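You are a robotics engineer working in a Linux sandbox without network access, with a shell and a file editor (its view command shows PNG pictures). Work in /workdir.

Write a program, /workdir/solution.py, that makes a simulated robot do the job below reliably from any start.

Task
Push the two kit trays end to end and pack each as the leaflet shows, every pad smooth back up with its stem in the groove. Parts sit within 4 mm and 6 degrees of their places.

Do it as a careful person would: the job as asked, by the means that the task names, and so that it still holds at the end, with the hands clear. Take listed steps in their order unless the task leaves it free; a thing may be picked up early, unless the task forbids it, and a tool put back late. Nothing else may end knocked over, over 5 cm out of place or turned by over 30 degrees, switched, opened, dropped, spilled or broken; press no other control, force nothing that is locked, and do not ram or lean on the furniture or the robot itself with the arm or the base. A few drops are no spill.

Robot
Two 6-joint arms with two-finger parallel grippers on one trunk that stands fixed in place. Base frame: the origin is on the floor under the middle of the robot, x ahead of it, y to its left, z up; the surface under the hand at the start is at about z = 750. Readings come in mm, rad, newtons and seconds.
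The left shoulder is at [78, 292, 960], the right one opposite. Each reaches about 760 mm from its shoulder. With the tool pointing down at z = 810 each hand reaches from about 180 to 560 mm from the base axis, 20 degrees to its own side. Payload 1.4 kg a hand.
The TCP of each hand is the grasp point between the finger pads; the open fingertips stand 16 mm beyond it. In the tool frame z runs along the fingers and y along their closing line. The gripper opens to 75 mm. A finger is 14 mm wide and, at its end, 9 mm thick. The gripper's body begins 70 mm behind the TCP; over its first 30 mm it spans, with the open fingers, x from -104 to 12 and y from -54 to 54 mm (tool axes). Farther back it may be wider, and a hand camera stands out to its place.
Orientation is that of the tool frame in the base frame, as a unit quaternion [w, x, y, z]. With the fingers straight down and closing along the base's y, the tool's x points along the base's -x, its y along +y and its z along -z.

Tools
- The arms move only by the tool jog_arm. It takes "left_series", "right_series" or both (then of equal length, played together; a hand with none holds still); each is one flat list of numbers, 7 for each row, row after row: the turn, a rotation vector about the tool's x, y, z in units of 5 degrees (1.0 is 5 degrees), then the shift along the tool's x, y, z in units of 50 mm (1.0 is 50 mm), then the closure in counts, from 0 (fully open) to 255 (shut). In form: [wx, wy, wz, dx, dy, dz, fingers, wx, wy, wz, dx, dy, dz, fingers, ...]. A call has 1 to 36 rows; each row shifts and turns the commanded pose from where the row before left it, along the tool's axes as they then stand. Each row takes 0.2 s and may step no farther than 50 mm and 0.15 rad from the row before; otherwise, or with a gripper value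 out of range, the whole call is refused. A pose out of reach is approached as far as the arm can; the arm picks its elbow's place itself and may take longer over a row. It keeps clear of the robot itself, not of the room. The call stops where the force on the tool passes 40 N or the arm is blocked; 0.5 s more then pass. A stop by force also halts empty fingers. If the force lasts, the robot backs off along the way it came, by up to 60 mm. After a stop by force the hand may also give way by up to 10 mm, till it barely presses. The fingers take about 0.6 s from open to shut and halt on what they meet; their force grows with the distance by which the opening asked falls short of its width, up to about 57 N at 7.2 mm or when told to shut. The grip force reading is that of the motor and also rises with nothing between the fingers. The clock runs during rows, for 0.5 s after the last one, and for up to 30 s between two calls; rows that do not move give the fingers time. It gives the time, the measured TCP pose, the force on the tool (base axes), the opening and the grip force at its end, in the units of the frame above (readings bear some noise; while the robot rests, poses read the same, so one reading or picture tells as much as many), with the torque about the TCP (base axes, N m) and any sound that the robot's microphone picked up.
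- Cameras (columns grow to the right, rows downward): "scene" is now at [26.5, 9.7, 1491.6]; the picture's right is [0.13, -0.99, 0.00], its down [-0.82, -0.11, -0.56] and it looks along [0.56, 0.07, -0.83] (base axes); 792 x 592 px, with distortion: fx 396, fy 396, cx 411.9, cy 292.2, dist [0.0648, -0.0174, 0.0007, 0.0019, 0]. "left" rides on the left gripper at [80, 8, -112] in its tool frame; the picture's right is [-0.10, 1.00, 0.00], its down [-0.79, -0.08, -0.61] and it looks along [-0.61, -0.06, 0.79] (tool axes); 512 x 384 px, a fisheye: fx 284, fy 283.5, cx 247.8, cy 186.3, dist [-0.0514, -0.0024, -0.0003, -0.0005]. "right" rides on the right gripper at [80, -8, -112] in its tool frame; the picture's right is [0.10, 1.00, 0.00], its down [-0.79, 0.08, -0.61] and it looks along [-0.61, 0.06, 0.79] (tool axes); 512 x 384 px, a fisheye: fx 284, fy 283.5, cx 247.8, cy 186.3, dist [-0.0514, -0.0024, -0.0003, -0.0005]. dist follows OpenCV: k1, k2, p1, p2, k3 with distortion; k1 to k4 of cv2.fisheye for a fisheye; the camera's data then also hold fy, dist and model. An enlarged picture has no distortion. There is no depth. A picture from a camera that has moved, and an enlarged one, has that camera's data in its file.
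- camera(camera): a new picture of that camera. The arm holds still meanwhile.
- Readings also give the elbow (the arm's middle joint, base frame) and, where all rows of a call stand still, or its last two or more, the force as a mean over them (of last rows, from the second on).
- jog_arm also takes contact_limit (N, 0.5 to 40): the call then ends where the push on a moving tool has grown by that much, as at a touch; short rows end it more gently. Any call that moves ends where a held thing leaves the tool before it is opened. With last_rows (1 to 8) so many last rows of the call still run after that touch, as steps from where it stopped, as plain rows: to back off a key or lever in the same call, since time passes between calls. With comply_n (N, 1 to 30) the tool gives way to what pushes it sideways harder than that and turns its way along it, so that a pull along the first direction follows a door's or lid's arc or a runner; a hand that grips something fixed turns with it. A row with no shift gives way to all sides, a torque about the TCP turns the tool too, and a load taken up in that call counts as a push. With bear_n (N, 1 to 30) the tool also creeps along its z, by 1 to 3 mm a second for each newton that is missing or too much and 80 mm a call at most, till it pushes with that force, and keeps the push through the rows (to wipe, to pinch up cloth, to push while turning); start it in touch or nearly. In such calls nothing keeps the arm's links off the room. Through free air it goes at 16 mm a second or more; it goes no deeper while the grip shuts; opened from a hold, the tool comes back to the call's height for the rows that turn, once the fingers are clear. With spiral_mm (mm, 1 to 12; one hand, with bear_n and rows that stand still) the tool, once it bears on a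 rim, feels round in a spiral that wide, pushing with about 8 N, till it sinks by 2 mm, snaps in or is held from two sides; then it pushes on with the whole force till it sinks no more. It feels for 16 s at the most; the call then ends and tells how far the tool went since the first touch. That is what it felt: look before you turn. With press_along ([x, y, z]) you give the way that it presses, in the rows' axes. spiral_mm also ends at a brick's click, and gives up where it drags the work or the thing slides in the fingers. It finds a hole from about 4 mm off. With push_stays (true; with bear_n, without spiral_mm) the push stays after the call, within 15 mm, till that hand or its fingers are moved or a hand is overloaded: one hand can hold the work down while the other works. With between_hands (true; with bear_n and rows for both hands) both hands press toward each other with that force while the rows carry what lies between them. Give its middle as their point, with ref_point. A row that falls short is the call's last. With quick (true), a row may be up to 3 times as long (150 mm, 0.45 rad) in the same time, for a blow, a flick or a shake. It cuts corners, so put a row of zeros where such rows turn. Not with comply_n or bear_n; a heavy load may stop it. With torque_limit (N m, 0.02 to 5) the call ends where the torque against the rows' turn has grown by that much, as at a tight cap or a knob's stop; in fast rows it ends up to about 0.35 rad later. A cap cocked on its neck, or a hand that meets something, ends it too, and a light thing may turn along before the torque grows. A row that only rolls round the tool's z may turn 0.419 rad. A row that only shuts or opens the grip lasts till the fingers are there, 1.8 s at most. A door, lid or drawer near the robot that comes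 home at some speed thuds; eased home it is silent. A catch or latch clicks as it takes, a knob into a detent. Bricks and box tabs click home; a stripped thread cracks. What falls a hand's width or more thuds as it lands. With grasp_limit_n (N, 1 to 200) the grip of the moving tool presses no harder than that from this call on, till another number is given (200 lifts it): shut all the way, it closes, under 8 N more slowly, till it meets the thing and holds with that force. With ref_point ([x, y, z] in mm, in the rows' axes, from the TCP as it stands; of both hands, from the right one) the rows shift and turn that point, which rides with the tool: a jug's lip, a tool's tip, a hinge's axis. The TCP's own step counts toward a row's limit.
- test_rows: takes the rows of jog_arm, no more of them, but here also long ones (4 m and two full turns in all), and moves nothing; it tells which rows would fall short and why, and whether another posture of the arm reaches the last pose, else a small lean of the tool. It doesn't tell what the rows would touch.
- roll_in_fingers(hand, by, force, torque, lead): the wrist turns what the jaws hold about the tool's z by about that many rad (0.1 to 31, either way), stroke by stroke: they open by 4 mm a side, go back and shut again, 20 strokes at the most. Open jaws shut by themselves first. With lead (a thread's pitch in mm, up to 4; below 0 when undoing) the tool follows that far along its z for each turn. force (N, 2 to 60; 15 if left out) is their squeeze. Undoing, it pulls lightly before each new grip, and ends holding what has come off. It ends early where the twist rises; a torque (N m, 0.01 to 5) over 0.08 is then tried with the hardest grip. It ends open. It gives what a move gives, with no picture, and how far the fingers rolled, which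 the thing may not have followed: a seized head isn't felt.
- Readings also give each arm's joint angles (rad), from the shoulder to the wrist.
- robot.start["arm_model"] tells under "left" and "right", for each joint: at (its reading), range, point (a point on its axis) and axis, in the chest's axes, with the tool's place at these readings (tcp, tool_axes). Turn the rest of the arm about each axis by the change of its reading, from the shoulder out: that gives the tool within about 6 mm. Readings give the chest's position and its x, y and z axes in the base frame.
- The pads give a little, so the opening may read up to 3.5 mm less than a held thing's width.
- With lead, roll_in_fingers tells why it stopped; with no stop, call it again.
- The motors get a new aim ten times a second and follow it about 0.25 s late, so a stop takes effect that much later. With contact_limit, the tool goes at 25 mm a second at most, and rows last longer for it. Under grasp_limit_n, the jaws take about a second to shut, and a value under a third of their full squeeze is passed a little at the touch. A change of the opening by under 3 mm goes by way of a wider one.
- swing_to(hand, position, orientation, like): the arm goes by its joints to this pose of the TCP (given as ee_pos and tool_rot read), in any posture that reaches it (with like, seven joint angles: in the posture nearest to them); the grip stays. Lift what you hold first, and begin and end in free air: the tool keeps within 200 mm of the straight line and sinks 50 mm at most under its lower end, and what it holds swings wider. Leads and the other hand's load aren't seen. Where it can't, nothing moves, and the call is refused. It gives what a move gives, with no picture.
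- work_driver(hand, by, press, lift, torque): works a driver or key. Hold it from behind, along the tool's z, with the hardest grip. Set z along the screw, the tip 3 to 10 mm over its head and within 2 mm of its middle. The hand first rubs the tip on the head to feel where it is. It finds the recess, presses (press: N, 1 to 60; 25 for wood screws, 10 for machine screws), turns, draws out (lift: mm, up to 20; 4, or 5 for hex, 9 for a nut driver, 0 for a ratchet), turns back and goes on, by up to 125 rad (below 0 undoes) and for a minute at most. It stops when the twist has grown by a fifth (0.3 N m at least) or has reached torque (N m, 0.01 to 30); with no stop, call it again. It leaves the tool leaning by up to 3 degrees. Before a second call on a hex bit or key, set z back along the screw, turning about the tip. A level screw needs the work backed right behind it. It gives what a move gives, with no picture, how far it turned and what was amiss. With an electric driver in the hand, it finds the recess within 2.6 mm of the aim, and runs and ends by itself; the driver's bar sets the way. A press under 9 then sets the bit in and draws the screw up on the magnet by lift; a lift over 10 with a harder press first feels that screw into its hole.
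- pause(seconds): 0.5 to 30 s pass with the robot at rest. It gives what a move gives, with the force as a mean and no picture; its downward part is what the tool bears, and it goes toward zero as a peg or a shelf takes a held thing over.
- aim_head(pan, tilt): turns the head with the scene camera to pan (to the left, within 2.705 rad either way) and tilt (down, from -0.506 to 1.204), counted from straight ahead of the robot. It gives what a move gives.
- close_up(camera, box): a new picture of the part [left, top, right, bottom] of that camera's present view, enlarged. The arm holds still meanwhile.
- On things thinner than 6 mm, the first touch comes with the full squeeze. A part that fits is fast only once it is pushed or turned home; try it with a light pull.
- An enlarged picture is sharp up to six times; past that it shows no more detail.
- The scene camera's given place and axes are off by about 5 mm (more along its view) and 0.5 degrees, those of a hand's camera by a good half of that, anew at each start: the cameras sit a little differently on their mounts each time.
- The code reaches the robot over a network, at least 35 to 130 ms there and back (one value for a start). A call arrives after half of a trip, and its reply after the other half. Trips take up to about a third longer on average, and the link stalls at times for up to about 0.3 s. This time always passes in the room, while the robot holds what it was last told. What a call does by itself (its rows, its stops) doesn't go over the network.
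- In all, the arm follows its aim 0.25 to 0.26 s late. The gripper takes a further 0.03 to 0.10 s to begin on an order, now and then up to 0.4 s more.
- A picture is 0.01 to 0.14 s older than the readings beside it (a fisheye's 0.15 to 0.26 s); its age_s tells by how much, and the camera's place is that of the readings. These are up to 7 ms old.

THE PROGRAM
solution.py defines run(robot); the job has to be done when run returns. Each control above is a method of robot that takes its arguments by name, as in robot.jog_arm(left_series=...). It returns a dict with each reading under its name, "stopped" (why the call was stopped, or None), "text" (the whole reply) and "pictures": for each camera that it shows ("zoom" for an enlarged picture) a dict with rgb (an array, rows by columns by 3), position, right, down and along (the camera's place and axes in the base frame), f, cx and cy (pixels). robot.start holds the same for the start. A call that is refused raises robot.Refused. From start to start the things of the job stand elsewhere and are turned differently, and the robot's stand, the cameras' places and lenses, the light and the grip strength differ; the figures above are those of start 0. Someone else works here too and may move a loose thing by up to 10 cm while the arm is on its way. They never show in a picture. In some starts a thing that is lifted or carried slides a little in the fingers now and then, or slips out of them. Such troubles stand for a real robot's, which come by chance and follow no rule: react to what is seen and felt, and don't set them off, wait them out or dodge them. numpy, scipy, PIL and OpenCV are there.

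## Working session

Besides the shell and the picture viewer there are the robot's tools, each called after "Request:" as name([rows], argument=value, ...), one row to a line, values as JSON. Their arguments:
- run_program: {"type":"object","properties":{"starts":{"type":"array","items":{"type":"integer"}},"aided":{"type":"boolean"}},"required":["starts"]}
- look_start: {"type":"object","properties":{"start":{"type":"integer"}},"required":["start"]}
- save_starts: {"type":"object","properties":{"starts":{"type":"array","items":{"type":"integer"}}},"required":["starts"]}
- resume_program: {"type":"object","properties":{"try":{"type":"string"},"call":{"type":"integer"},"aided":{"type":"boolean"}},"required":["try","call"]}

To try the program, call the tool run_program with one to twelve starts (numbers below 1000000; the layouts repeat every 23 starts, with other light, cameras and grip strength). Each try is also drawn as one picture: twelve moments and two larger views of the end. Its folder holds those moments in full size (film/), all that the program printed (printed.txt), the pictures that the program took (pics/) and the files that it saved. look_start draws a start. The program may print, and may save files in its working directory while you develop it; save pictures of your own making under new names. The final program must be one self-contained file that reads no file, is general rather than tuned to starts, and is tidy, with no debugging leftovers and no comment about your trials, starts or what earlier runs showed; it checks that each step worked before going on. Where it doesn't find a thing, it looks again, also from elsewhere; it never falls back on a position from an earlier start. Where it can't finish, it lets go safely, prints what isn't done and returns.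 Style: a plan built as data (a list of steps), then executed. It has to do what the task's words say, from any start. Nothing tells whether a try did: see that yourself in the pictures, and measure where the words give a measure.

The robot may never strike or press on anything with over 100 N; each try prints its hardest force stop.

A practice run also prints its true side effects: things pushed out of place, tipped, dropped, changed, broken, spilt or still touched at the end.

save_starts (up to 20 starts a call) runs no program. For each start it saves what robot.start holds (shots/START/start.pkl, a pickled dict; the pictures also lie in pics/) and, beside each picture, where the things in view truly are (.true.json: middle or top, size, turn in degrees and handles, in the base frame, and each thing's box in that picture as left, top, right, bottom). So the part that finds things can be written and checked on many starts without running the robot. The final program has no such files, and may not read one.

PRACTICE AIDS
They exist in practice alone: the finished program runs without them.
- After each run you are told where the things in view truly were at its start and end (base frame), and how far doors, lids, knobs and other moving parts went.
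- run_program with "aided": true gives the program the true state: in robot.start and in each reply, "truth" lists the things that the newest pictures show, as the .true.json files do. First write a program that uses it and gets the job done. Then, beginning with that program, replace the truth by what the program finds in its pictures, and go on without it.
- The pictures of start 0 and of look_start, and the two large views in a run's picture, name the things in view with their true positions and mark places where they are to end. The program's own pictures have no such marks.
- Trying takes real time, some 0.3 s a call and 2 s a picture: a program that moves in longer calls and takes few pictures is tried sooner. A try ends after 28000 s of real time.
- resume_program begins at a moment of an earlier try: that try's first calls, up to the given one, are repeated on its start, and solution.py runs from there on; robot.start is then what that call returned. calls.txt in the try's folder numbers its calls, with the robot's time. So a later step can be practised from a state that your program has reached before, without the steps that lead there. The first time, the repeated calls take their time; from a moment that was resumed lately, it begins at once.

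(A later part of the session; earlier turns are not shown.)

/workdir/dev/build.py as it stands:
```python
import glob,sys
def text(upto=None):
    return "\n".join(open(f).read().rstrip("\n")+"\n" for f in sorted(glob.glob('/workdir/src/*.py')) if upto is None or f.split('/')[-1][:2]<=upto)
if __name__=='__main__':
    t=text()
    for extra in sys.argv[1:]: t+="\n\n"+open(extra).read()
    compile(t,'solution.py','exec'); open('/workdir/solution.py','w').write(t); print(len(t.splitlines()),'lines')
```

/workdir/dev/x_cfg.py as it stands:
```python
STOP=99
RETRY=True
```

```bash
cd /workdir; wc -l src/*; cat src/70_parts.py
```

```text
  191 src/10_geometry.py
  125 src/20_shapes.py
  379 src/30_vision.py
  228 src/40_arm.py
  112 src/50_sight.py
  103 src/55_bench.py
  193 src/60_trays.py
  289 src/70_parts.py
   92 src/80_pouches.py
  100 src/90_plan.py
 1812 total

# ---------------------------------------------------------------- packing the parts
# seat: a part's place in its tray; play: how it may lie there; stops: the offsets from there through which it is brought in free air;
# touches: those that follow, where it may bear on the tray, the last being as near as the fingers get;
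# slack: how far short of that it may be let go; trim: the axes along which it is set right there after a last look;
# nudges: shifts to try if it sticks; shake: how far the opened fingers move sideways to shake it home;
# limits: how far from its seat it may be seen to lie; spot: where a fingertip can press on it;
# rest: where on a tray it can lie for a new grip; holds: the ways to hold it, best first;
# leans: how far the hand may lean sideways as it takes it; width: of what is gripped; force: the squeeze; mass: in kg.

def holds(corner, tilts, rolls=(0,)):
    """Poses of the hand with the fingertips' lowest edge at a point of a part."""
    return [pose(corner) @ about("z", roll) @ about("y", -tilt) @ DOWN @ pose((-7, 0, -16)) for tilt in tilts for roll in rolls]


def pouch_seat(pitch):
    """How a pouch lies at a pitch: on the post's shaft, and against the tray's near wall."""
    sin, cos = math.sin(pitch * DEG), math.cos(pitch * DEG)
    x = 33 * cos + 30 * sin - 62.5
    return pose((x, -76.7, 53.3 + (19.1 + (x + 10) * sin) / cos)) @ about("y", -pitch)


Stop = collections.namedtuple("Stop", "z x y pitch yaw", defaults=(0, 0, 0, 0))
Packing = collections.namedtuple("Packing", 
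                                 "seat play stops touches slack trim nudges shake tamp limits spot blind_drag rest holds leans width force mass")
ALONG, AROUND = [(0, 0, 0), (-1.2, 0, 0), (1.2, 0, 0)], [(0, 0, 0), (-1, -1.5, 0), (1, 1.5, 0), (-1.5, 1.5, 0)]
POUCH_PITCH = 13
PACKING = {
    "post": Packing(
        seat=pose((-10.2, 2, 53.3)) @ about("y", -2), play=sigmas((1.2, 3, 0.6), (0.4, 5, 0.7)),
        stops=[Stop(100), Stop(68), Stop(34), Stop(10, x=-1)], touches=[Stop(0.8, x=-2.5)], slack=8, trim=(0, 1, 1),
        nudges=AROUND, shake=False, tamp=True, limits=sigmas((8, 5, 5), 9), spot=(54.1, 44.9, 42.9), blind_drag=0, rest=None,
        holds=holds((0.5, 44.9, 22), (38, 40, 35, 30)) + holds((-5, 44.9, 25), (38, 40, 42, 44)), leans=[0],
        width=24, force=200, mass=0.37),
    "link": Packing(
        seat=pose((44.7, -40.5, 74)), play=sigmas((1.5, 2, 0.7), (1, 2, 1.5)),
        stops=[Stop(34), Stop(19)], touches=[Stop(11, y=-0.5)], slack=5, trim=(0, 1, 0),
        nudges=AROUND, shake=False, tamp=False, limits=sigmas((5, 4.5, 6), 6), spot=(0, 0, 14.2), blind_drag=-1,
        rest=pose((-48, -20, 102)),
        holds=holds((0, 0, 9.2), (15, 20, 25, 10, 30, 5, 35, 0, 40, 45, -5), (90, -90)), leans=[0],
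        width=17, force=40, mass=0.05),
    "pad": Packing(
        seat=pose((14, -27.8, 95)), play=sigmas((2, 2, 0.7), (1, 1, 2)),
        stops=[Stop(22, x=-2.5, y=-2, pitch=6.5), Stop(8, x=-2.5, y=-2, pitch=6.5)],
        touches=[Stop(4.5, x=-2.5, y=-2, pitch=6.5), Stop(4.5, x=-2, y=-0.3, pitch=6.5), Stop(4.5, x=2, y=-0.3, pitch=6.5),
                 Stop(2.3, x=1.5, y=-0.3, pitch=3.2)], slack=5, trim=None,
        nudges=ALONG, shake=True, tamp=False, limits=sigmas((5, 3.5, 3), 4), spot=(0, 0, 8), blind_drag=-1, rest=None,
        holds=holds((-62.5, 0, 2.5), (30, 35, 40, 45, 50)) + holds((-65, 0, 2.5), (24, 18)) + holds((-66.5, 0, 2.5), (12, 6)),
        leans=[0], width=8.4, force=200, mass=0.08),
    "pouch": Packing(
        seat=pouch_seat(POUCH_PITCH), play=sigmas(2.5, 4),
        stops=[Stop(z, x=-2, pitch=10) for z in (38, 26, 16)], touches=[Stop(7.3, pitch=3), Stop(5.3, x=-4, pitch=3)],
        slack=5, trim=None, nudges=AROUND, shake=False, tamp=False, limits=None, spot=None, blind_drag=0, rest=None,
        holds=holds((24, 0, 24.5), (0, 5, -5, 10, 15, 20)), leans=[0, 3, 6, 9, 12, 15, 18], width=6, force=40, mass=0.01),
    "cable": Packing(
        seat=pose((13, 88, 71)) @ about("y", 10.5), play=sigmas((2.5, 3.5, 1), (3, 1.5, 4)),
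        stops=[Stop(47, x=1), Stop(34, x=1)], touches=[Stop(30.5, x=1)], slack=5, trim=(0, 1, 0),
        nudges=AROUND, shake=False, tamp=False, limits=sigmas((8, 3, 7), (10, 6, 3.7)), spot=(-24, 2.5, 15), blind_drag=6,
        rest=pose((14, -27.8, 103)),
        holds=holds((-3, 0.5, 2.4), (20, 25, 15, 30, 10, 35, 5, 0)), leans=[0, 4, 8], width=17, force=25, mass=0.02)}
Grip = collections.namedtuple("Grip", "room arm pick hold")
CARRYING = TABLE + 128


def opening(packing):
    return packing.width + 20


def offset(seat, stop):
    return moved(seat, (stop.x, stop.y, stop.z), (0, stop.pitch * DEG, stop.yaw * DEG))


def room_at(arm, packing, goal, hold):
    """The room that an arm has left as it brings a part to a pose."""
    return min(arm.spare(offset(goal, stop) @ hold) for stop in (packing.stops[0], packing.touches[-1])) - 3


def choose_grip(bench, part, source, goal):
    """The grip that leaves most room at both ends of a part's way; room below 0 means there is none."""
    packing, grips = PACKING[part.kind.name], []
    points = hand_points(opening(packing))
    for arm, (rank, hold) in itertools.product(bench.arms, enumerate(packing.holds)):
        there = room_at(arm, packing, goal, hold)
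        corner = pose(carry(hold, (7, 0, 16)))
        outward = np.sign((source[:3, 3] - arm.chain.points[0]) @ source[:3, 1])
        for lean in packing.leans if there > -3 else ():
            pick = corner @ about("x", outward * lean) @ inverse(corner) @ hold
            here = min(arm.spare(raised(source @ pick, height)) for height in (0, 20)) - 3
            if here > -3:
                room = min(there, here, 2 * bench.clearance(carry(source @ pick, points), part))
                failures = sum(np.allclose(pick, failed, atol=0.1) for failed in part.failed_picks)
                grips.append((min(room, 13) - 2 * rank / len(packing.holds) - 0.9 * lean - 3 * failures,
                              Grip(room, arm, pick, hold)))
    return max(grips, key=lambda each: each[0])[1] if grips else Grip(-1000, None, None, None)


def cross_over(bench, arm, goal, part=None):
    """Bring a hand to a pose by way of a height that clears the trays."""
    def aloft(frame):
        points = carry(inverse(arm.hand) @ bench.place(part), part.shape.bulk) if part else [(0, 0, 20)]
        return arm.within_reach(raised(frame, max(0, CARRYING - carry(frame, points)[:, 2].min())))

    arm.move(aloft(arm.hand), aloft(goal), goal)


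def pick_up(bench, part, grip):
    packing, arm, world = PACKING[part.kind.name], bench.use(grip.arm), bench.world

    def over(distance):
        frame = bench.place(part) @ grip.pick @ pose((0, 0, -distance))
        return arm.within_reach(frame) if distance else frame

    arm.closure = 255 * (1 - opening(packing) / 75)
    cross_over(bench, arm, over(95))
    bench.expect(arm, part)
    part.failed_picks.append(grip.pick)
    arm.move(over(32))
    bench.expect(arm, part)
    arm.settle(over(14), 2)
    arm.settle(over(0))
    before = arm.hand
    arm.open(0, grasp_limit_n=packing.force)
    if abs(arm.gap - packing.width + 1) > 4 or (arm.hand - before)[2, 3] > 2.7:
        raise Trouble(f"{part.name} is not properly between the fingers ({arm.gap:.0f} mm)")
    part.failed_picks, part.origin = [], bench.place(part)
    slip = inverse(arm.hand) @ over(0)
    held = arm.hand @ pose((slip[0, 3], 0, slip[2, 3]), (0, to_six(slip)[4], 0)) @ inverse(grip.hold)
    world.put(part, held, sigmas((1.2, 1, 1.2), (1.5, 2.5, 1.5)), arm)
    arm.bear(Load(packing.mass, carry(part.frame, part.shape.middle)))
    arm.move(arm.within_reach(raised(arm.hand, 25)), pace=15)


def line_up(bench, part, tray):
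    """See how a part sits in the fingers, and where it is over its tray; tells whether each was seen."""
    arm = part.holder
    if arm.gap < PACKING[part.kind.name].width - 4:
        raise Trouble(f"{part.name} slipped out of the fingers")
    bench.world.loosen(part, sigmas((1, 0.2, 1), (0.3, 2, 0.3)), inverse(part.frame))
    return [any(seen) for seen in zip(bench.sight.look(arm, part, tray), bench.sight.look(None, part, tray))]


def shake_home(arm):
    """Wag the opened fingers, until they no longer find a part standing up between them."""
    middle, gap = raised(arm.hand, 0.5), arm.gap
    for reach in (5, 7, 9):
        for side in (-1, 1, 0):
            arm.move(moved(middle, (0, side * reach, 0)), pace=5, free=False)
        arm.open(0)
        home = arm.gap < 3
        arm.open(gap)
        if home:
            break


def let_go(bench, part, frame, spread, shake=False):
    """Open the fingers a little, so that a part comes to lie at about a pose, and lift them clear."""
    arm = part.holder
    bench.world.put(part, frame, spread)
    arm.open(arm.gap + 4.5)
    if shake:
        shake_home(arm)
    arm.move(arm.within_reach(raised(arm.hand, 22)), pace=10)


def put_down(bench, part, tray, packing):
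    arm, seat, stops, touches = bench.use(part.holder), packing.seat, packing.stops, packing.touches

    def over(stop, nudge=(0, 0, 0)):
        return bench.place(tray) @ pose(nudge) @ offset(seat, stop) @ inverse(bench.place(part)) @ arm.hand

    def lower(nudge):
        for stop in stops:
            if not arm.work_to(over(stop, nudge)):
                return False
        for stop in touches:
            arm.press(over(stop, nudge))
        return (arm.hand - over(touches[-1]))[2, 3] < packing.slack

    cross_over(bench, arm, arm.within_reach(raised(over(stops[0]), 25)), part)
    line_up(bench, part, tray)
    for nudge in packing.nudges:
        arm.settle(over(stops[0], nudge), 2)
        if not line_up(bench, part, tray)[1]:
            raise Trouble(f"{tray.name} is not where it was")
        if lower(nudge):
            break
    else:
        raise Trouble(f"{part.name} does not go down into its place")
    for _ in range(2 if packing.trim else 0):
        line_up(bench, part, tray)
        miss = difference(over(touches[-1]), arm.hand)[:3] * packing.trim
        if np.abs(miss).max() < 1.2:
            break
        arm.press(moved(arm.hand, miss), within=0.9)
    let_go(bench, part, bench.place(tray) @ seat, packing.play, packing.shake)
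    arm.closure = 0
    arm.move(arm.within_reach(raised(arm.hand, 60)))


def misfit(bench, arm, part, tray):
    """How far a packed part is seen to lie from its seat, as a share of its limits."""
    packing = PACKING[part.kind.name]
    x, y, _ = carry(bench.place(tray) @ packing.seat, packing.spot)
    arm.move(arm.within_reach(pose((x - 15, y, TABLE + 180)) @ about("y", -10) @ DOWN))
    bench.expect(arm, tray)
    bench.world.put(part, bench.place(tray) @ packing.seat, packing.play)
    seen = bench.sight.look(arm, part)[0], bench.sight.look(None, *bench.trays, part)[-1]
    offsets = to_six(inverse(bench.place(tray) @ packing.seat) @ bench.place(part))
    return np.abs(offsets / packing.limits).max() if any(seen) else math.inf


def coax(bench, arm, part, drag):
    """Press the shut fingertips lightly on a packed part, and drag it along the tray by some mm."""
    spot = carry(bench.place(part), PACKING[part.kind.name].spot)
    start = pose(spot) @ about("y", -10) @ DOWN @ pose((-3, 0, -16))
    arm.closure = 255
    arm.move(arm.within_reach(raised(start, 40)))
    arm.work_to(raised(start, 12), 2)
    arm.move(raised(start, -6), pace=5, free=False)
    if drag:
        arm.move(moved(start, (0, drag + math.copysign(4, drag), -6)), pace=3, free=False)
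    arm.move(raised(arm.hand, 20), arm.within_reach(raised(arm.hand, 55)), pace=15)
    arm.closure = 0


def bed_in(bench, arm, part, tray):
    """See that a packed part lies in its seat, and help it there if it doesn't."""
    packing = PACKING[part.kind.name]
    if packing.limits is None:
        return
    if packing.tamp:
        misfit(bench, arm, part, tray)
        coax(bench, arm, part, 0)
    for attempt in range(4):
        if misfit(bench, arm, part, tray) < 1:
            return
        here, there = (carry(frame, packing.spot)[1] for frame in (bench.place(part), bench.place(tray) @ packing.seat))
        if attempt < 3:
            coax(bench, arm, part, there - here if abs(there - here) > 0.1 else packing.blind_drag)
    print(f"{part.name} is not seen to lie exactly in its place")


def fetch(bench, kind, goal):
    """Take a loose part of a kind, so that it gets to a pose or else to a rest on the way there."""
    packing = PACKING[kind]
    loose = [part for part in bench.things[kind] if part not in bench.packed]
    grips = {part: choose_grip(bench, part, bench.place(part), goal) for part in loose}
    part = max(loose, key=lambda each: min(grips[each].room, 10) - 0.01 * np.linalg.norm((bench.place(each) - goal)[:3, 3]))
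    grip = grips[part]
    if grip.room < 0 and packing.rest is not None:
        rests = [bench.place(stand) @ packing.rest for stand in bench.trays]
        firsts = [choose_grip(bench, part, bench.place(part), rest) for rest in rests]
        grip = max((first._replace(room=min(first.room, choose_grip(bench, part, rest, goal).room))
                    for first, rest in zip(firsts, rests)), key=lambda each: each.room)
    if grip.room < 0:
        raise Trouble(f"there is no grip that takes {part.name} to its tray")
    pick_up(bench, part, grip)
    return part


def pack(bench, kind, index):
    """Put one part of a kind into a tray, with a new grip on the way if need be."""
    def room_to(frame):
        return room_at(part.holder, packing, frame, inverse(bench.place(part)) @ part.holder.hand)

    def room_via(stand):
        rest = bench.place(stand) @ packing.rest
        return min(room_to(rest), choose_grip(bench, part, rest, goal).room)

    packing, tray = PACKING[kind], bench.trays[index]
    if bench.content(tray, kind):
        bed_in(bench, bench.use(bench.arms[index]), bench.content(tray, kind), tray)
        return
    part = next((part for part in bench.things[kind] if part.holder), None)
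    if not part:
        keep_joined(bench, 2.8 if (kind, index) == ("pouch", 1) else 6)
    goal = bench.place(tray) @ packing.seat
    part = part or fetch(bench, kind, goal)
    if packing.rest is not None and room_to(goal) < -1:
        resting = packing._replace(seat=packing.rest, stops=[Stop(16), Stop(5)], touches=[Stop(1.5)], trim=None)
        put_down(bench, part, max(bench.trays, key=room_via), resting)
        part = fetch(bench, kind, goal)
    arm = part.holder
    try:
        put_down(bench, part, tray, packing)
    finally:
        if not part.holder:
            bench.packed[part] = tray
    bed_in(bench, arm, part, tray)
```

```bash
cd /workdir; cat src/80_pouches.py src/90_plan.py
```

```text
# ---------------------------------------------------------------- setting the pouches straight
# A pouch balances on the post's shaft and only friction holds its slant, so a knock tips it towards the wall.

CORNER = np.array([33, 0, 31])


def pinch(pitch, depth=0.0):
    """The hand's pose on a pouch whose far corner it pinches from above."""
    return pose(CORNER - (0, 0, depth)) @ about("y", min(pitch, 30) / 2 + max(pitch - 30, 0)) @ DOWN @ pose((1, 0, -16))


def fit_pouch(views):
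    """The pitch and pose in its tray at which a pouch's crest fits some views best, and how well; each
    view comes with the tray's pose in it."""
    sides = np.array([[(x, ys[side], CREST_HEIGHT) for x, *ys in CREST] for side in (0, 1)])
    shares = np.linspace(0.1, 0.9, 4)[:, None, None, None]
    rim = sides[:, :-1] * (1 - shares) + sides[:, 1:] * shares
    beyond = rim + 0.05 * np.cross((0, 0, 1), np.diff(sides, axis=1)) * np.array([1, -1])[:, None, None]
    spread, random = np.array([14, 0.8, 2.5, 0.6, 2.5 * DEG, 2.5 * DEG]), np.random.default_rng(0)
    tried = np.c_[random.uniform(2, 65, 5000), random.standard_normal((5000, 5)) * spread[1:]]
    for blur in (4, 3, 2, 1.5, 1.2, 1.2):
        frames = np.array([pouch_seat(pitch) @ pose(shift, (lean, 0, yaw)) for pitch, *shift, lean, yaw in tried])
        score = -0.004 * ((tried / spread)[:, 1:] ** 2).sum(1)
        for view, tray in views:
            seen = tray @ frames
            here, there = (view.pixels(points.reshape(-1, 3) @ seen[:, :3, :3].swapaxes(1, 2) + seen[:, None, :3, 3])
                           for points in (rim, beyond))
            normals = (there - here) / np.linalg.norm(there - here, axis=2, keepdims=True)
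            match = -(sample(view.slope(POUCH.tone, blur), here) * normals).sum(2)
            score += (match * np.abs(match)).mean(1) / len(views)
        best = tried[np.argsort(-score)[:30]]
        jitter = random.standard_normal((30, 30, 6)) * spread * 0.05 * blur
        jitter[:, 0] = 0
        tried = (best[:, None] + jitter).reshape(-1, 6)
    pitch, _, y, _, lean, yaw = best[0]
    return pitch, pouch_seat(pitch) @ pose((0, y, 0), (lean, 0, yaw)), score.max()


def gauge_pouch(bench, arm, part, tray):
    """The pitch of a packed pouch, as a hand's camera sees it from the side and from above."""
    arm.closure, views = 255 * (1 - 16 / 75), []
    for aside, height in ((80, 55), (0, 27)):
        cross_over(bench, arm, moved(bench.place(tray) @ pouch_seat(19) @ pinch(19), (0, aside, height)))
        bench.expect(arm, tray)
        view = bench.sight.picture(arm, carry(bench.place(tray) @ pouch_seat(19), block((-40, 40), (-8, 8), (10, 36))))
        views.append((view, bench.world.relative(view, tray)))
    pitch, frame, score = fit_pouch(views)
    if score < 0.2:
        raise Trouble(f"{part.name} is not seen in its place")
    bench.world.put(part, bench.place(tray) @ frame, sigmas(0.7, 1.5))
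    return pitch


def reset_pouch(bench, arm, part, tray, now, pitch):
    """Pinch a packed pouch, turn it to a pitch, and set it down on the shaft and against the wall."""
    def over(x, z, turn):
        frame = pose(carry(pouch_seat(pitch), CORNER) + (x, 0, z)) @ about("y", -turn) @ pose(-CORNER)
        return bench.place(tray) @ frame @ inverse(bench.place(part)) @ arm.hand

    for depth in (3, 4.5):
        arm.settle(raised(bench.place(part) @ pinch(now, depth), 9))
        arm.work_to(bench.place(part) @ pinch(now, depth), 0.7)
        arm.open(0, grasp_limit_n=PACKING["pouch"].force)
        if 3 < arm.gap < 9:
            break
        arm.open(16)
    else:
        arm.move(raised(arm.hand, 22), pace=10)
        return
    bench.world.put(part, bench.place(part), sigmas(0.5, 0.5), arm)
    try:
        arm.move(moved(arm.hand, (1, 0, 3)), over(2, 5 + (now - pitch) / 5, (now + pitch) / 2), pace=4)
        arm.work_to(over(1, 2, pitch), 0.8)
        arm.work_to(over(-1.5, 1.5, pitch), 2)
        arm.press(over(-1.5, -1, pitch + 3))
    except Trouble as trouble:
        print(f"{part.name}: {trouble}")
    let_go(bench, part, bench.place(tray) @ pouch_seat(pitch), sigmas(2, 4))


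def straighten_pouch(bench, index):
    """Bring a packed pouch to the leaflet's slant."""
    arm, tray = bench.use(bench.arms[index]), bench.trays[index]
    part, aim = bench.content(tray, "pouch"), POUCH_PITCH - 4.5
    for attempt in range(6):
        pitch = gauge_pouch(bench, arm, part, tray)
        if abs(pitch - 12.5) < 3.5 + attempt / 4:
            return
        aim -= (pitch - POUCH_PITCH) / 3 if attempt and pitch < 20 else 0
        reset_pouch(bench, arm, part, tray, pitch, aim)
    raise Trouble(f"{part.name} does not keep its slant")

# ---------------------------------------------------------------- the plan

# The steps after a vital one depend on it.
Step = collections.namedtuple("Step", "what action arguments vital", defaults=((), True))
BOTH = ((1, "left"), (0, "right"))


def packing_steps(*kinds):
    return [Step(f"pack a {kind} into the {side} tray", pack, (kind, index)) for kind in kinds for index, side in BOTH]


def pouch_steps(verb):
    return [Step(f"{verb} the {side} pouch", straighten_pouch, (index,), vital=False) for index, side in BOTH]


PLAN = [Step("find everything", survey),
        Step("turn the trays the same way round", turn_trays),
        Step("push the trays end to end", join_trays),
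        *packing_steps("post", "link", "pad", "pouch"),
        *pouch_steps("straighten"),
        *packing_steps("cable"),
        Step("check that the trays still stand end to end", check_row, vital=False),
        *pouch_steps("check")]


def find_in_seat(bench, part):
    """A part that slipped out right over its seat may have dropped into it."""
    packing = PACKING[part.kind.name]
    for tray in bench.trays:
        seat = bench.place(tray) @ packing.seat
        if not bench.content(tray, part.kind.name) and np.linalg.norm(seat[:2, 3] - part.fell_at[:2]) < 20:
            bench.world.put(part, seat, packing.play)
            if bench.sight.look(None, tray, part)[1] or part.kind.name == "pouch":
                bench.packed[part] = tray


def recover(bench):
    """After trouble: get the hands clear, and see afresh where things are."""
    slipped = []
    for arm in bench.arms:
        part = bench.held(arm)
        if part and arm.gap < PACKING[part.kind.name].width - 4:
            part.fell_at = bench.place(part)[:3, 3]
            bench.world.drop(part)
            arm.bear(NO_LOAD)
            slipped.append(part)
        if not bench.held(arm) and not arm.parked and arm.closure > 254 and arm.gap > 2:
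            arm.open(arm.gap + 6)
        arm.park()
    for part in slipped:
        find_in_seat(bench, part)
    for things in bench.things.values():
        loose = [thing for thing in things if thing not in bench.packed and not thing.holder]
        if loose:
            bench.locate(*loose)
    follow_trays(bench)


def perform(bench, step):
    """Try a step a few times; True if it worked."""
    for attempt in range(5 if step.vital else 2):
        try:
            if attempt:
                recover(bench)
            step.action(bench, *step.arguments)
            return True
        except Trouble as trouble:
            print(f"{step.what}: {trouble}")
    return False


def put_back(bench, arm):
    """Return a part that is still in the hand to where it was taken."""
    part = bench.held(arm)
    if part:
        bench.use(arm)
        goal = part.origin @ inverse(bench.place(part)) @ arm.hand
        cross_over(bench, arm, arm.within_reach(raised(goal, 25)), part)
        arm.press(arm.within_reach(raised(goal, 1)))
        let_go(bench, part, part.origin, sigmas(3, 5))


def withdraw(bench):
    """Leave both hands empty and clear of the work."""
    for action, arm in itertools.product((put_back, lambda _, each: each.park()), bench.arms):
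        try:
            action(bench, arm)
        except Trouble as trouble:
            print("while clearing the hands:", trouble)


def run(robot):
    bench = Bench(robot)
    for number, step in enumerate(PLAN):
        if not perform(bench, step):
            print("not done:", "; ".join(left.what for left in (PLAN[number:] if step.vital else [step])))
            if step.vital:
                break
    withdraw(bench)
```

```bash
cd /workdir; cat src/40_arm.py src/55_bench.py
```

```text
# ---------------------------------------------------------------- moving

DOWN = about("y", 180)


class Trouble(Exception):
    """A step did not work."""


def between(start, end, share):
    step = difference(end, start) * share
    return moved(start, step[:3], step[3:])


def raised(frame, height):
    return moved(frame, (0, 0, height))


class Friction:
    """How far each joint's command has to lead it: a bias, and a band that turns with its way."""

    USUAL = np.c_[np.zeros(6), np.array([3.7, 11, 7, 3, 7, 5.5]) * 1e-3]

    def __init__(self):
        self.mean = self.USUAL.copy()
        self.cov = np.tile(np.diag([5e-3, 1e-3]) ** 2, (6, 1, 1))

    def lead(self, way):
        return self.mean[:, 0] + way * self.mean[:, 1]

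    def way(self, lead):
        return np.clip((lead - self.mean[:, 0]) / self.mean[:, 1], -1, 1)

    def doubt(self, angle):
        self.cov += np.diag([angle, angle / 8]) ** 2

    def fade(self, travel):
        """What was learnt holds only near the posture where it was learnt."""
        self.mean += (self.USUAL - self.mean) * (1 - np.exp(-travel / np.array([500, 4000])))
        self.doubt(math.sqrt(1 + travel / 15) * 1e-3)

    def learn(self, way, lead):
        rows = np.c_[np.ones(6), way] * (np.abs(way) == 1)[:, None]
        shared = np.einsum("nij,nj->ni", self.cov, rows)
        gain = shared / ((rows * shared).sum(1) + 2e-3 ** 2)[:, None]
        self.mean += gain * np.clip(lead - self.lead(way), -0.015, 0.015)[:, None]
        self.mean = np.clip(self.mean, (-0.035, 0.001), (0.035, 0.02))
        self.cov -= gain[:, :, None] * shared[:, None]


class Arm:
    """One arm. Its goals are true poses; the world's error model turns them into commands."""

    SOFTNESS = 1 / np.array([80, 80, 80, 12, 10, 10])

    def __init__(self, robot, world, side):
        self.robot, self.world, self.side = robot, world, side
        self.chain, self.friction = Chain(robot.start, side), Friction()
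        self.load, self.closure, self.parked = NO_LOAD, 0.0, False
        self.fingers = Thing(side + " hand", None)
        self.read(robot.start)
        self.command = self.reading
        self.mount = inverse(self.reading) @ View(robot.start["pictures"][side]).given
        world.add_arm(self)

    def read(self, reply):
        self.reading = quaternion_pose(reply[self.side + "_ee_pos"], reply[self.side + "_tool_rot"])
        self.angles = np.array(reply[self.side + "_joint angles"])[Chain.JOINTS]
        self.gap, self.force = reply[self.side + "_finger_gap"], np.array(reply[self.side + "_force"])
        self.fingers.shape = hand_shape(round(self.gap))

    @property
    def hand(self):
        return self.world.hand(self)

    def limbs(self):
        """Shapes and poses of the upper arm, the forearm and the hand's camera."""
        _, points, axes = self.chain.links(self.angles)
        along = [(points[i + 1] - points[i]) / np.linalg.norm(points[i + 1] - points[i]) for i in (1, 2)]
        return [(LIMB, frame_of([np.cross(axes[1], z), axes[1], z], point))
                for z, point in zip(along, points[1:])] + [(CAMERA, self.hand)]

    def aim(self, goal):
        """The reading that the hand gives when it truly is at a pose."""
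        reading = goal
        for _ in range(3):
            reading = inverse(self.world.warp(self, self.chain.posture(reading)[0])) @ goal
        return reading

    def spare(self, goal):
        """The room (mm) that the arm has left at a pose; below 0 it can't get there."""
        reading = self.aim(goal)
        return min(self.chain.posture(reading)[1], self.chain.from_body(reading))

    def within_reach(self, goal):
        """The nearest pose that the arm gets to."""
        for _ in range(3):
            reading = self.aim(goal)
            goal = self.chain.within_reach(reading) @ inverse(reading) @ goal
        return goal

    def bear(self, load):
        """From now on the hand carries this load."""
        self.friction.doubt(0.01 * abs(load.mass - self.load.mass))
        self.load = load

    def droop(self, reading):
        """How far the load bends each joint."""
        return self.SOFTNESS * self.chain.weight(self.chain.posture(reading)[0], self.load, own=False)

    def lead(self):
        """How far each joint's command leads it, beyond what the load takes."""
        step = difference(self.command, self.reading)
        return np.linalg.solve(self.chain.jacobian(self.reading), step) + self.droop(self.reading)

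    def send(self, commands, **options):
        """Play commanded poses, one a row."""
        rows = []
        for command in commands + commands[-1:]:
            step, self.command = to_six(inverse(self.command) @ command), command
            rows.append([*step[3:] / (5 * DEG), *step[:3] / 50, self.closure])
        for first in range(0, len(rows), 36):
            series = [float(number) for row in rows[first:first + 36] for number in row]
            try:
                reply = self.robot.jog_arm(**{self.side + "_series": series}, **options)
            except self.robot.Refused as refusal:
                self.command = self.reading
                raise Trouble(f"a move of the {self.side} arm was refused ({refusal})") from refusal
            self.read(reply)
            short = any("out of reach" in key for key in reply) and first + 36 >= len(rows) and self.trails()
            if reply["stopped"] or short:
                self.command = self.reading
                raise Trouble(f"the {self.side} arm was stopped ({reply['stopped'] or 'out of reach'})")

    def trails(self):
        """Whether the hand is farther from its command than soft joints explain."""
        return np.abs(difference(self.command, self.reading) / sigmas(30, 12)).max() > 1

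    def route(self, goals, pace):
        """Readings, a row apart, on straight lines through the goals; the wrist turns as its joints allow."""
        path = [self.reading]
        for end in map(self.aim, goals):
            start = path[-1]
            first, last = self.chain.posture(start)[0], self.chain.posture(end)[0]
            for share in np.arange(1, 8) / 8 if np.abs(last - first).max() > 0.4 else ():
                via = self.chain.forward(first + share * (last - first))
                via[:3, 3] = between(start, end, share)[:3, 3]
                path.append(self.chain.within_reach(via))
            path.append(end)
        steps = [difference(end, start) for start, end in zip(path, path[1:])]
        marks = np.cumsum([0] + [max(np.linalg.norm(step[:3]), 400 * np.linalg.norm(step[3:]), 1e-6) for step in steps])
        count = math.ceil(1.5 * marks[-1] / pace)
        shares = np.arange(1, count + 1) / count
        places = np.interp(marks[-1] * shares ** 2 * (3 - 2 * shares), marks, np.arange(len(path)))
        return [between(path[int(at)], path[int(at) + 1], at % 1) for at in places if at < len(steps)] + path[-1:]

    def move(self, *goals, pace=36.0, free=True):
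        """Go through true poses, at most pace mm a row; free tells that the hand ends touching nothing."""
        if self.spare(goals[-1]) < 0:
            raise Trouble(f"the {self.side} arm can't reach there")
        way, commands, before = self.friction.way(self.lead()), [], self.reading
        step = difference(self.aim(goals[-1]), before)
        travel = np.linalg.norm(step[:3]) + 200 * np.linalg.norm(step[3:])
        self.friction.fade(travel)
        for reading in self.route(goals, pace):
            jacobian = self.chain.jacobian(reading)
            way = np.clip(way + np.linalg.solve(jacobian, difference(reading, before)) / 1.5e-3, -1, 1)
            lead, before = jacobian @ (self.friction.lead(way) - self.droop(reading)), reading
            commands += self.bridge(commands[-1] if commands else self.command, moved(reading, lead[:3], lead[3:]))
        self.parked = False
        self.world.fade(self, travel)
        self.send(commands)
        if free:
            self.friction.learn(way, self.lead())

    @staticmethod
    def bridge(start, end):
        """The rows that lead from one command to the next."""
        step = difference(end, start)
        count = int(max(np.linalg.norm(step[:3]) / 49, np.linalg.norm(step[3:]) / 0.145)) + 1
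        return [between(start, end, share) for share in np.arange(1, count + 1) / count]

    def off(self, goal):
        """How far the hand is from a pose, in mm; height counts less, and a degree as 1.2 mm."""
        return np.linalg.norm(difference(goal, self.hand) / sigmas((1, 1, 1.5), 0.85))

    def work_to(self, goal, within=1.3):
        """Work the soft joints up to a pose; False if something is in the way."""
        friction, misses = copy.deepcopy(self.friction), [self.off(goal)]
        while misses[-1] > within and len(misses) < (10 if min(misses) < 3.9 else 6):
            self.move(goal, pace=15)
            misses.append(self.off(goal))
            within *= 1.12
        if misses[-1] < 3.9:
            return True
        self.friction = friction
        return False

    def settle(self, goal, within=1.3):
        if not self.work_to(goal, within):
            raise Trouble(f"the {self.side} hand did not get to its place")

    def press(self, goal, within=1.5):
        """Work up to a pose that something may block."""
        friction = copy.deepcopy(self.friction)
        for _ in range(3):
            self.move(goal, pace=6)
            if self.off(goal) < within:
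                break
        self.friction = friction

    def open(self, gap, **options):
        """Set the fingers to a gap in mm, 0 to shut them; in the same row the arm stops bearing a load."""
        relief = self.chain.jacobian(self.reading) @ self.droop(self.reading)
        self.bear(NO_LOAD)
        self.closure = 255 * (1 - gap / 75)
        self.send([moved(self.command, relief[:3], relief[3:])], **options)

    def park(self):
        """Get out of the way; a hand that holds something stays over the table."""
        if not self.parked:
            here, outward = self.hand, 1 if self.side == "left" else -1
            aside = flat(200, 560 * outward, 1000, 50 * outward) @ about("y", -15) @ DOWN
            if self.load.mass:
                aside = self.within_reach(moved(here, (400, 430 * outward, 960) - here[:3, 3]))
            self.move(self.within_reach(raised(here, max(0, 960 - here[2, 3]))), aside)
            self.parked = True

# ---------------------------------------------------------------- the bench

class Bench:
    """The robot and the things before it. Trays count from the right."""

    def __init__(self, robot):
        self.world = World()
        self.right, self.left = self.arms = [Arm(robot, self.world, side) for side in ("right", "left")]
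        self.sight = Sight(robot, self.world, self.arms)
        self.things = {name: [Thing(f"{name} {number}", kind.shape, kind) for number in (1, 2)]
                       for name, kind in KINDS.items()}
        self.trays, self.packed, self.row = self.things["tray"], {}, None

    def place(self, thing):
        return self.world.place(thing)

    def held(self, arm):
        """The part that an arm holds, if any."""
        return next((thing for thing in self.world.things if thing.holder is arm and thing.kind), None)

    def content(self, tray, kind):
        """The part of a kind that is packed in a tray, if any."""
        return next((part for part in self.things[kind] if self.packed.get(part) is tray), None)

    def use(self, arm):
        """Clear the way for one arm, or for the head's view alone."""
        for other in self.arms:
            if other is not arm:
                other.park()
        return arm

    def nearer_arm(self, point):
        return self.left if point[1] > 0 else self.right

    def clearance(self, points, ignored):
        """The least distance from points to the things that lie about."""
        least = 50.0
        for thing in self.world.things:
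            if thing is not ignored and not thing.holder:
                local = carry(inverse(self.place(thing)), points)
                local = local[np.linalg.norm(local - thing.shape.middle, axis=1) < 180]
                for planes in thing.shape.blockers if len(local) else ():
                    least = min(least, (local @ planes[:, :3].T + planes[:, 3]).max(1).min())
        return least

    def expect(self, arm, thing):
        """A thing has to be where it is believed to be, as the head or this hand sees it."""
        if not (self.sight.look(arm, thing)[0] or self.sight.look(arm, thing)[0]):
            raise Trouble(f"{thing.name} is not where it was")

    def track(self, arm, thing):
        """Follow a thing that the hand is moving, with whichever camera sees it."""
        if not self.sight.look(None, thing)[0]:
            self.expect(arm, thing)

    def locate(self, *things):
        """Make sure where things of one kind are: look where they were, else search."""
        for attempt in range(2):
            known = [thing for thing in things if thing.frame is not None]
            seen = dict(zip(known, self.sight.look(None, *known))) if known else {}
            lost = [thing for thing in things if not seen.get(thing)]
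            if not lost:
                return
            if all(arm.parked for arm in self.arms):
                break
            self.use(None)
        kinds = [lost[0].kind] + [fallen(thing.kind, thing.fell_at) for thing in lost if thing.fell_at is not None]
        for seek, kind in [(self.sight.find, kind) for kind in kinds] + [(self.search_by_hand, kind) for kind in kinds[::-1]]:
            lost = lost and seek(lost, kind)
        if lost:
            raise Trouble(f"{lost[0].name} was not found")

    def search_by_hand(self, lost, kind):
        """Go over a kind's region with a hand's camera; returns the things that are still missing."""
        (near, far), ys = kind.region
        free = [arm for arm in self.arms if not self.held(arm)]
        rows = np.linspace(*ys, 2 * math.ceil((ys[1] - ys[0]) / 360) + 1)[1::2]
        for x, y in itertools.product(np.arange(near + 70, far + 50, 120), rows):
            arm = self.use(min(free, key=lambda each: each is not self.nearer_arm((x, y))))
            arm.closure = 0
            arm.move(arm.within_reach(pose((min(x - 40, 470), y, TABLE + 215)) @ DOWN))
            lost = self.sight.find(lost, kind._replace(region=((x - 75, x + 75), (y - 180, y + 180))), arm)
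            if not lost:
                break
        self.use(None)
        return lost


def survey(bench):
    """Find everything, then learn how each arm truly stands from its own camera."""
    bench.use(None)
    bench.sight.turn_head(0.0)
    for things in bench.things.values():
        bench.locate(*things)
    bench.trays.sort(key=lambda tray: bench.place(tray)[1, 3])
    for arm, tray, outward in zip(bench.arms, bench.trays, (-1, 1)):
        bench.use(arm)
        x, y = bench.place(tray)[:2, 3]
        for roll, tilt in ((0, 10), (50, 10), (0, 40)):
            over = flat(x, y, TABLE + 103, roll * outward) @ about("y", -tilt) @ DOWN @ pose((0, 0, -150))
            arm.move(arm.within_reach(over))
            bench.sight.look(arm, arm.fingers, *sorted(bench.trays, key=lambda other: other is not tray))
```

```bash
cd /workdir; python dev/pq.py 072 | head -60; cat dev/pq.py | head -50; ls runs 2>/dev/null | tail -3; ls
```

```text
23 #11 24/25 12/12 #12 22/23 22/23 16/17 #16 13/12 #17 23/24 28/29 25/25 27/27 X X
24 #11 21/21y-5 18/18 21/23 13/14 #12 21/23 13/15 #16 21/20 22/23 13/13 #17 20/21 14/16
25 #11 19/18y-4 14/14 #12 16/17 16/18 24/24 24/24 15/16 #16 24/25 12/13 #17 15/16
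26
27 #11 17/17 14/14 #12 23/24 12/12 #16 16/16 15/15 #17 27/27 12/13
28 #11 24/24 19/21 15/16 #12 13/13 #16 17/17 19/19 16/16 #17 34/34 14/15
29 #11 30/30 28/30 27/27 17/17 20/20 15/16 #12 18/19 12/13 #16 15/16 #17 21/21 15/17
31 #11 26/26 31/33 17/16 26/27 25/25 26/26 28/27 12/11 #12 16/17 14/15 #16 X X #17 32/31 26/27 27/26 28/27 13/14
32 #11 19/20y-4 21/21 15/16 #12 19/20 20/20 22/24 23/24 23/24 24/25 30/30 27/29 28/30 18/18 14/13 #16 30/30 21/21 13/15 #17 37/38 27/27 25/24 23/24 14/16
33 #11 21/21 19/21 22/24y5 12/14 #12 X X #16 16/17 #17 X X
34 #11 17/16 20/21 14/14 #12 23/23 24/25 23/24 15/15 #16 24/26 16/16 #17 17/18 10/14
37 #11 16/17 16/17 #12 18/21 17/18 10/12 #16 16/17 12/14 #17 35/34 16/17
import sys,glob,re
for f in sorted(glob.glob(f'/workdir/runs/{sys.argv[1]}*/log.txt'),key=lambda f:int(re.findall(r'start(\d+)',f)[0])):
    out=[]
    for l in open(f):
        if re.match(r'== \d',l) and int(l.split()[1]) in (11,12,16,17): out.append('#'+l.split()[1])
        m=re.match(r' GAUGE (\w) \S+ p(\S+) y(\S+) l\S+ s\S+ ?(?:true \S+ p(\S+) y(\S+))?',l)
        if m: out.append('%.0f'%float(m.group(2))+(f'/{m.group(4)}' if m.group(4) else '')+(f'y{m.group(5)}' if m.group(5) and abs(int(m.group(5)))>3 else ''))
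        if 'GAUGE fail' in l: out.append('X')
    print(re.findall(r'start(\d+)',f)[0],*out)
072_start33
072_start34
072_start37
dev
pics
runs
shots
solution.py
src
src_bak_1
src_bak_2
start0
v
```

```bash
cd /workdir; ls -t dev | head -60 | tr '\n' ' '; echo; cat dev/x_pouch3.py; cat dev/px.sh dev/go.sh
```

```text
pq.py x_cfg.py t_fall.py x_fall.py m_reach.py mock.py debug.py x_mend.py x_look.py x_pouch3.py px.sh rel.py m_why2.py hy.py sum.py acc.py x_pouch2.py p_cem.py pt.sh ph2.py go.sh p_fit.py x_pouch.py pvw.py x_open.py ph.py x_lash.py x_tamp.py st.sh hist.py topcmp.py x_probe3.py leaf4.py x_body.py lg.sh m_why.py S.py x_probe2.py x_pre.py x_cab.py ori.pkl cab4.pkl f_cab4.py f_cab3.py bundle.py c_ori.py leaf6.py reach4.py t4.py t3.py t_load.py ed.py reach3.py reach2.py x_probe.py t_fric.py x_fric.py x_push.py tv.py t_search.py 
def _P(): 
    s=_ptrue(_B[0],_T[0]).split(); return s[1]+s[2] if len(s)>2 else '?'
_T=[None]
def _reset(bench, arm, part, tray, now, pitch, v):
    def over(x, z, turn):
        frame = pose(carry(pouch_seat(pitch), CORNER) + (x, 0, z)) @ about("y", -turn) @ pose(-CORNER)
        return bench.place(tray) @ frame @ inverse(bench.place(part)) @ arm.hand
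    for depth in (v.get('d',3), 4.5):
        arm.settle(raised(bench.place(part) @ pinch(now, depth), 9))
        arm.work_to(bench.place(part) @ pinch(now, depth), 0.7)
        arm.open(0, grasp_limit_n=40)
        if 3 < arm.gap < 9: break
        arm.open(16)
    else:
        arm.move(raised(arm.hand, 22), pace=10); return ['miss']
    out=[]
    bench.world.put(part, bench.place(part), sigmas(0.5, 0.5), arm)
    try:
        arm.move(moved(arm.hand, (1, 0, 3)), over(2, 3 + (now - pitch) / 5, (now + pitch) / 2), pace=4)
        arm.work_to(over(1, 2, pitch), 0.8)
        v['f'](arm,over,pitch)
        if v.get('g'): arm.open(0,grasp_limit_n=v['g'])
    except Trouble as trouble: out.append(str(trouble)[:20])
    out.append(_P()); d=difference(arm.hand,over(0,0,pitch)); out.append('h%.1f,%.1f tip%.1f'%(d[0],d[2],carry(inverse(bench.place(tray))@arm.hand,(0,0,16))[2]))
    bench.world.put(part, bench.place(tray) @ pouch_seat(pitch), sigmas(2, 4)); h=arm.hand
    arm.closure=255*(1-(arm.gap + v.get('o',4.5))/75); ax=bench.place(tray)[:3,:3]@np.array([v.get('x',0),0,v.get('z',0)])
    if v.get('pre'):
        c=arm.closure; arm.closure=255; 
        rows=[]; 
        for cmd,cl in ((moved(arm.command,ax/2),255),(moved(arm.command,ax),c),(moved(arm.command,ax),c)):
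            step,arm.command=to_six(inverse(arm.command)@cmd),cmd; rows+=[*step[3:]/(5*DEG),*step[:3]/50,cl]
        arm.closure=c; arm.read(arm.robot.jog_arm(**{arm.side+'_series':[float(x) for x in rows]}))
    else: arm.send([moved(arm.command,ax)])
    d=difference(arm.hand,h); out.append('o%.1f,%.1f,%.1f '%tuple(d[:3])+_P())
    arm.move(arm.within_reach(raised(arm.hand, 22)), pace=10); out.append(_P())
    return out
def _f0(arm,over,p): arm.work_to(over(-1.5, 1.5, p), 2); arm.press(over(-1.5, -1, p + 3))
def _f1(arm,over,p): arm.move(over(-4,1.5,p),pace=3,free=False); arm.move(over(-5,-1.5,p),pace=3,free=False)
def _f2(arm,over,p): arm.move(over(-4,2,p),pace=3,free=False); arm.move(over(-7,-3,p+2),pace=3,free=False)
def _f4(arm,over,p): arm.move(over(-3,1,p),pace=3,free=False); arm.move(over(-3,0,p),pace=3,free=False)
def _f3(arm,over,p): arm.press(over(-4,1.5,p)); arm.press(over(-4,-1,p))
def _run2(robot):
    r=_rb[0]=_Robot(robot); b=_B[0]=_load('/workdir/runs/'+RESUME)
    def post(): return ['%.0f,%.0f e%.0f'%(*carry(inverse(_tframe(k)),t['centre'])[:2],t['foot_top_z'][1]-t['foot_top_z'][0]) for t in r.truth for k in r.truth if k['name']=='kit tray' and t['name']=='kit post' and abs(t['centre'][1]-b.place(tray)[1,3])<40 and abs(k['centre'][1]-t['centre'][1])<40]
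    for index,trials in TRIALS:
        arm,tray=b.use(b.arms[index]),b.trays[index]; part=b.content(tray,'pouch'); _T[0]=tray
        try:
            p=gauge_pouch(b,arm,part,tray); say('start %.0f'%p,_P(),*post())
            for name,aim,v in trials:
                o=_reset(b,arm,part,tray,p,aim,dict(v,f=_G['_f%d'%name])); p=gauge_pouch(b,arm,part,tray)
                say(name,aim,*v.values(),'|',*o,'g%.0f'%p,*post())
        except Trouble as e: say(e)
    b.use(None)
#!/bin/bash
# usage: px.sh probe.py RUN/state 'extra python'
cd /workdir; { echo "STOP=99"; echo "RESUME='$2'"; echo "$3"; } > dev/x_cfg.py; python dev/build.py dev/debug.py dev/$1 dev/x_cfg.py
#!/bin/bash
# usage: go.sh STOP [RUN/state_file] [extra python]
cd /workdir; { echo "STOP=$1"; [ -n "$2" ] && echo "RESUME='$2'"; echo "$3"; } > dev/x_cfg.py; python dev/build.py dev/debug.py dev/x_cfg.py
```

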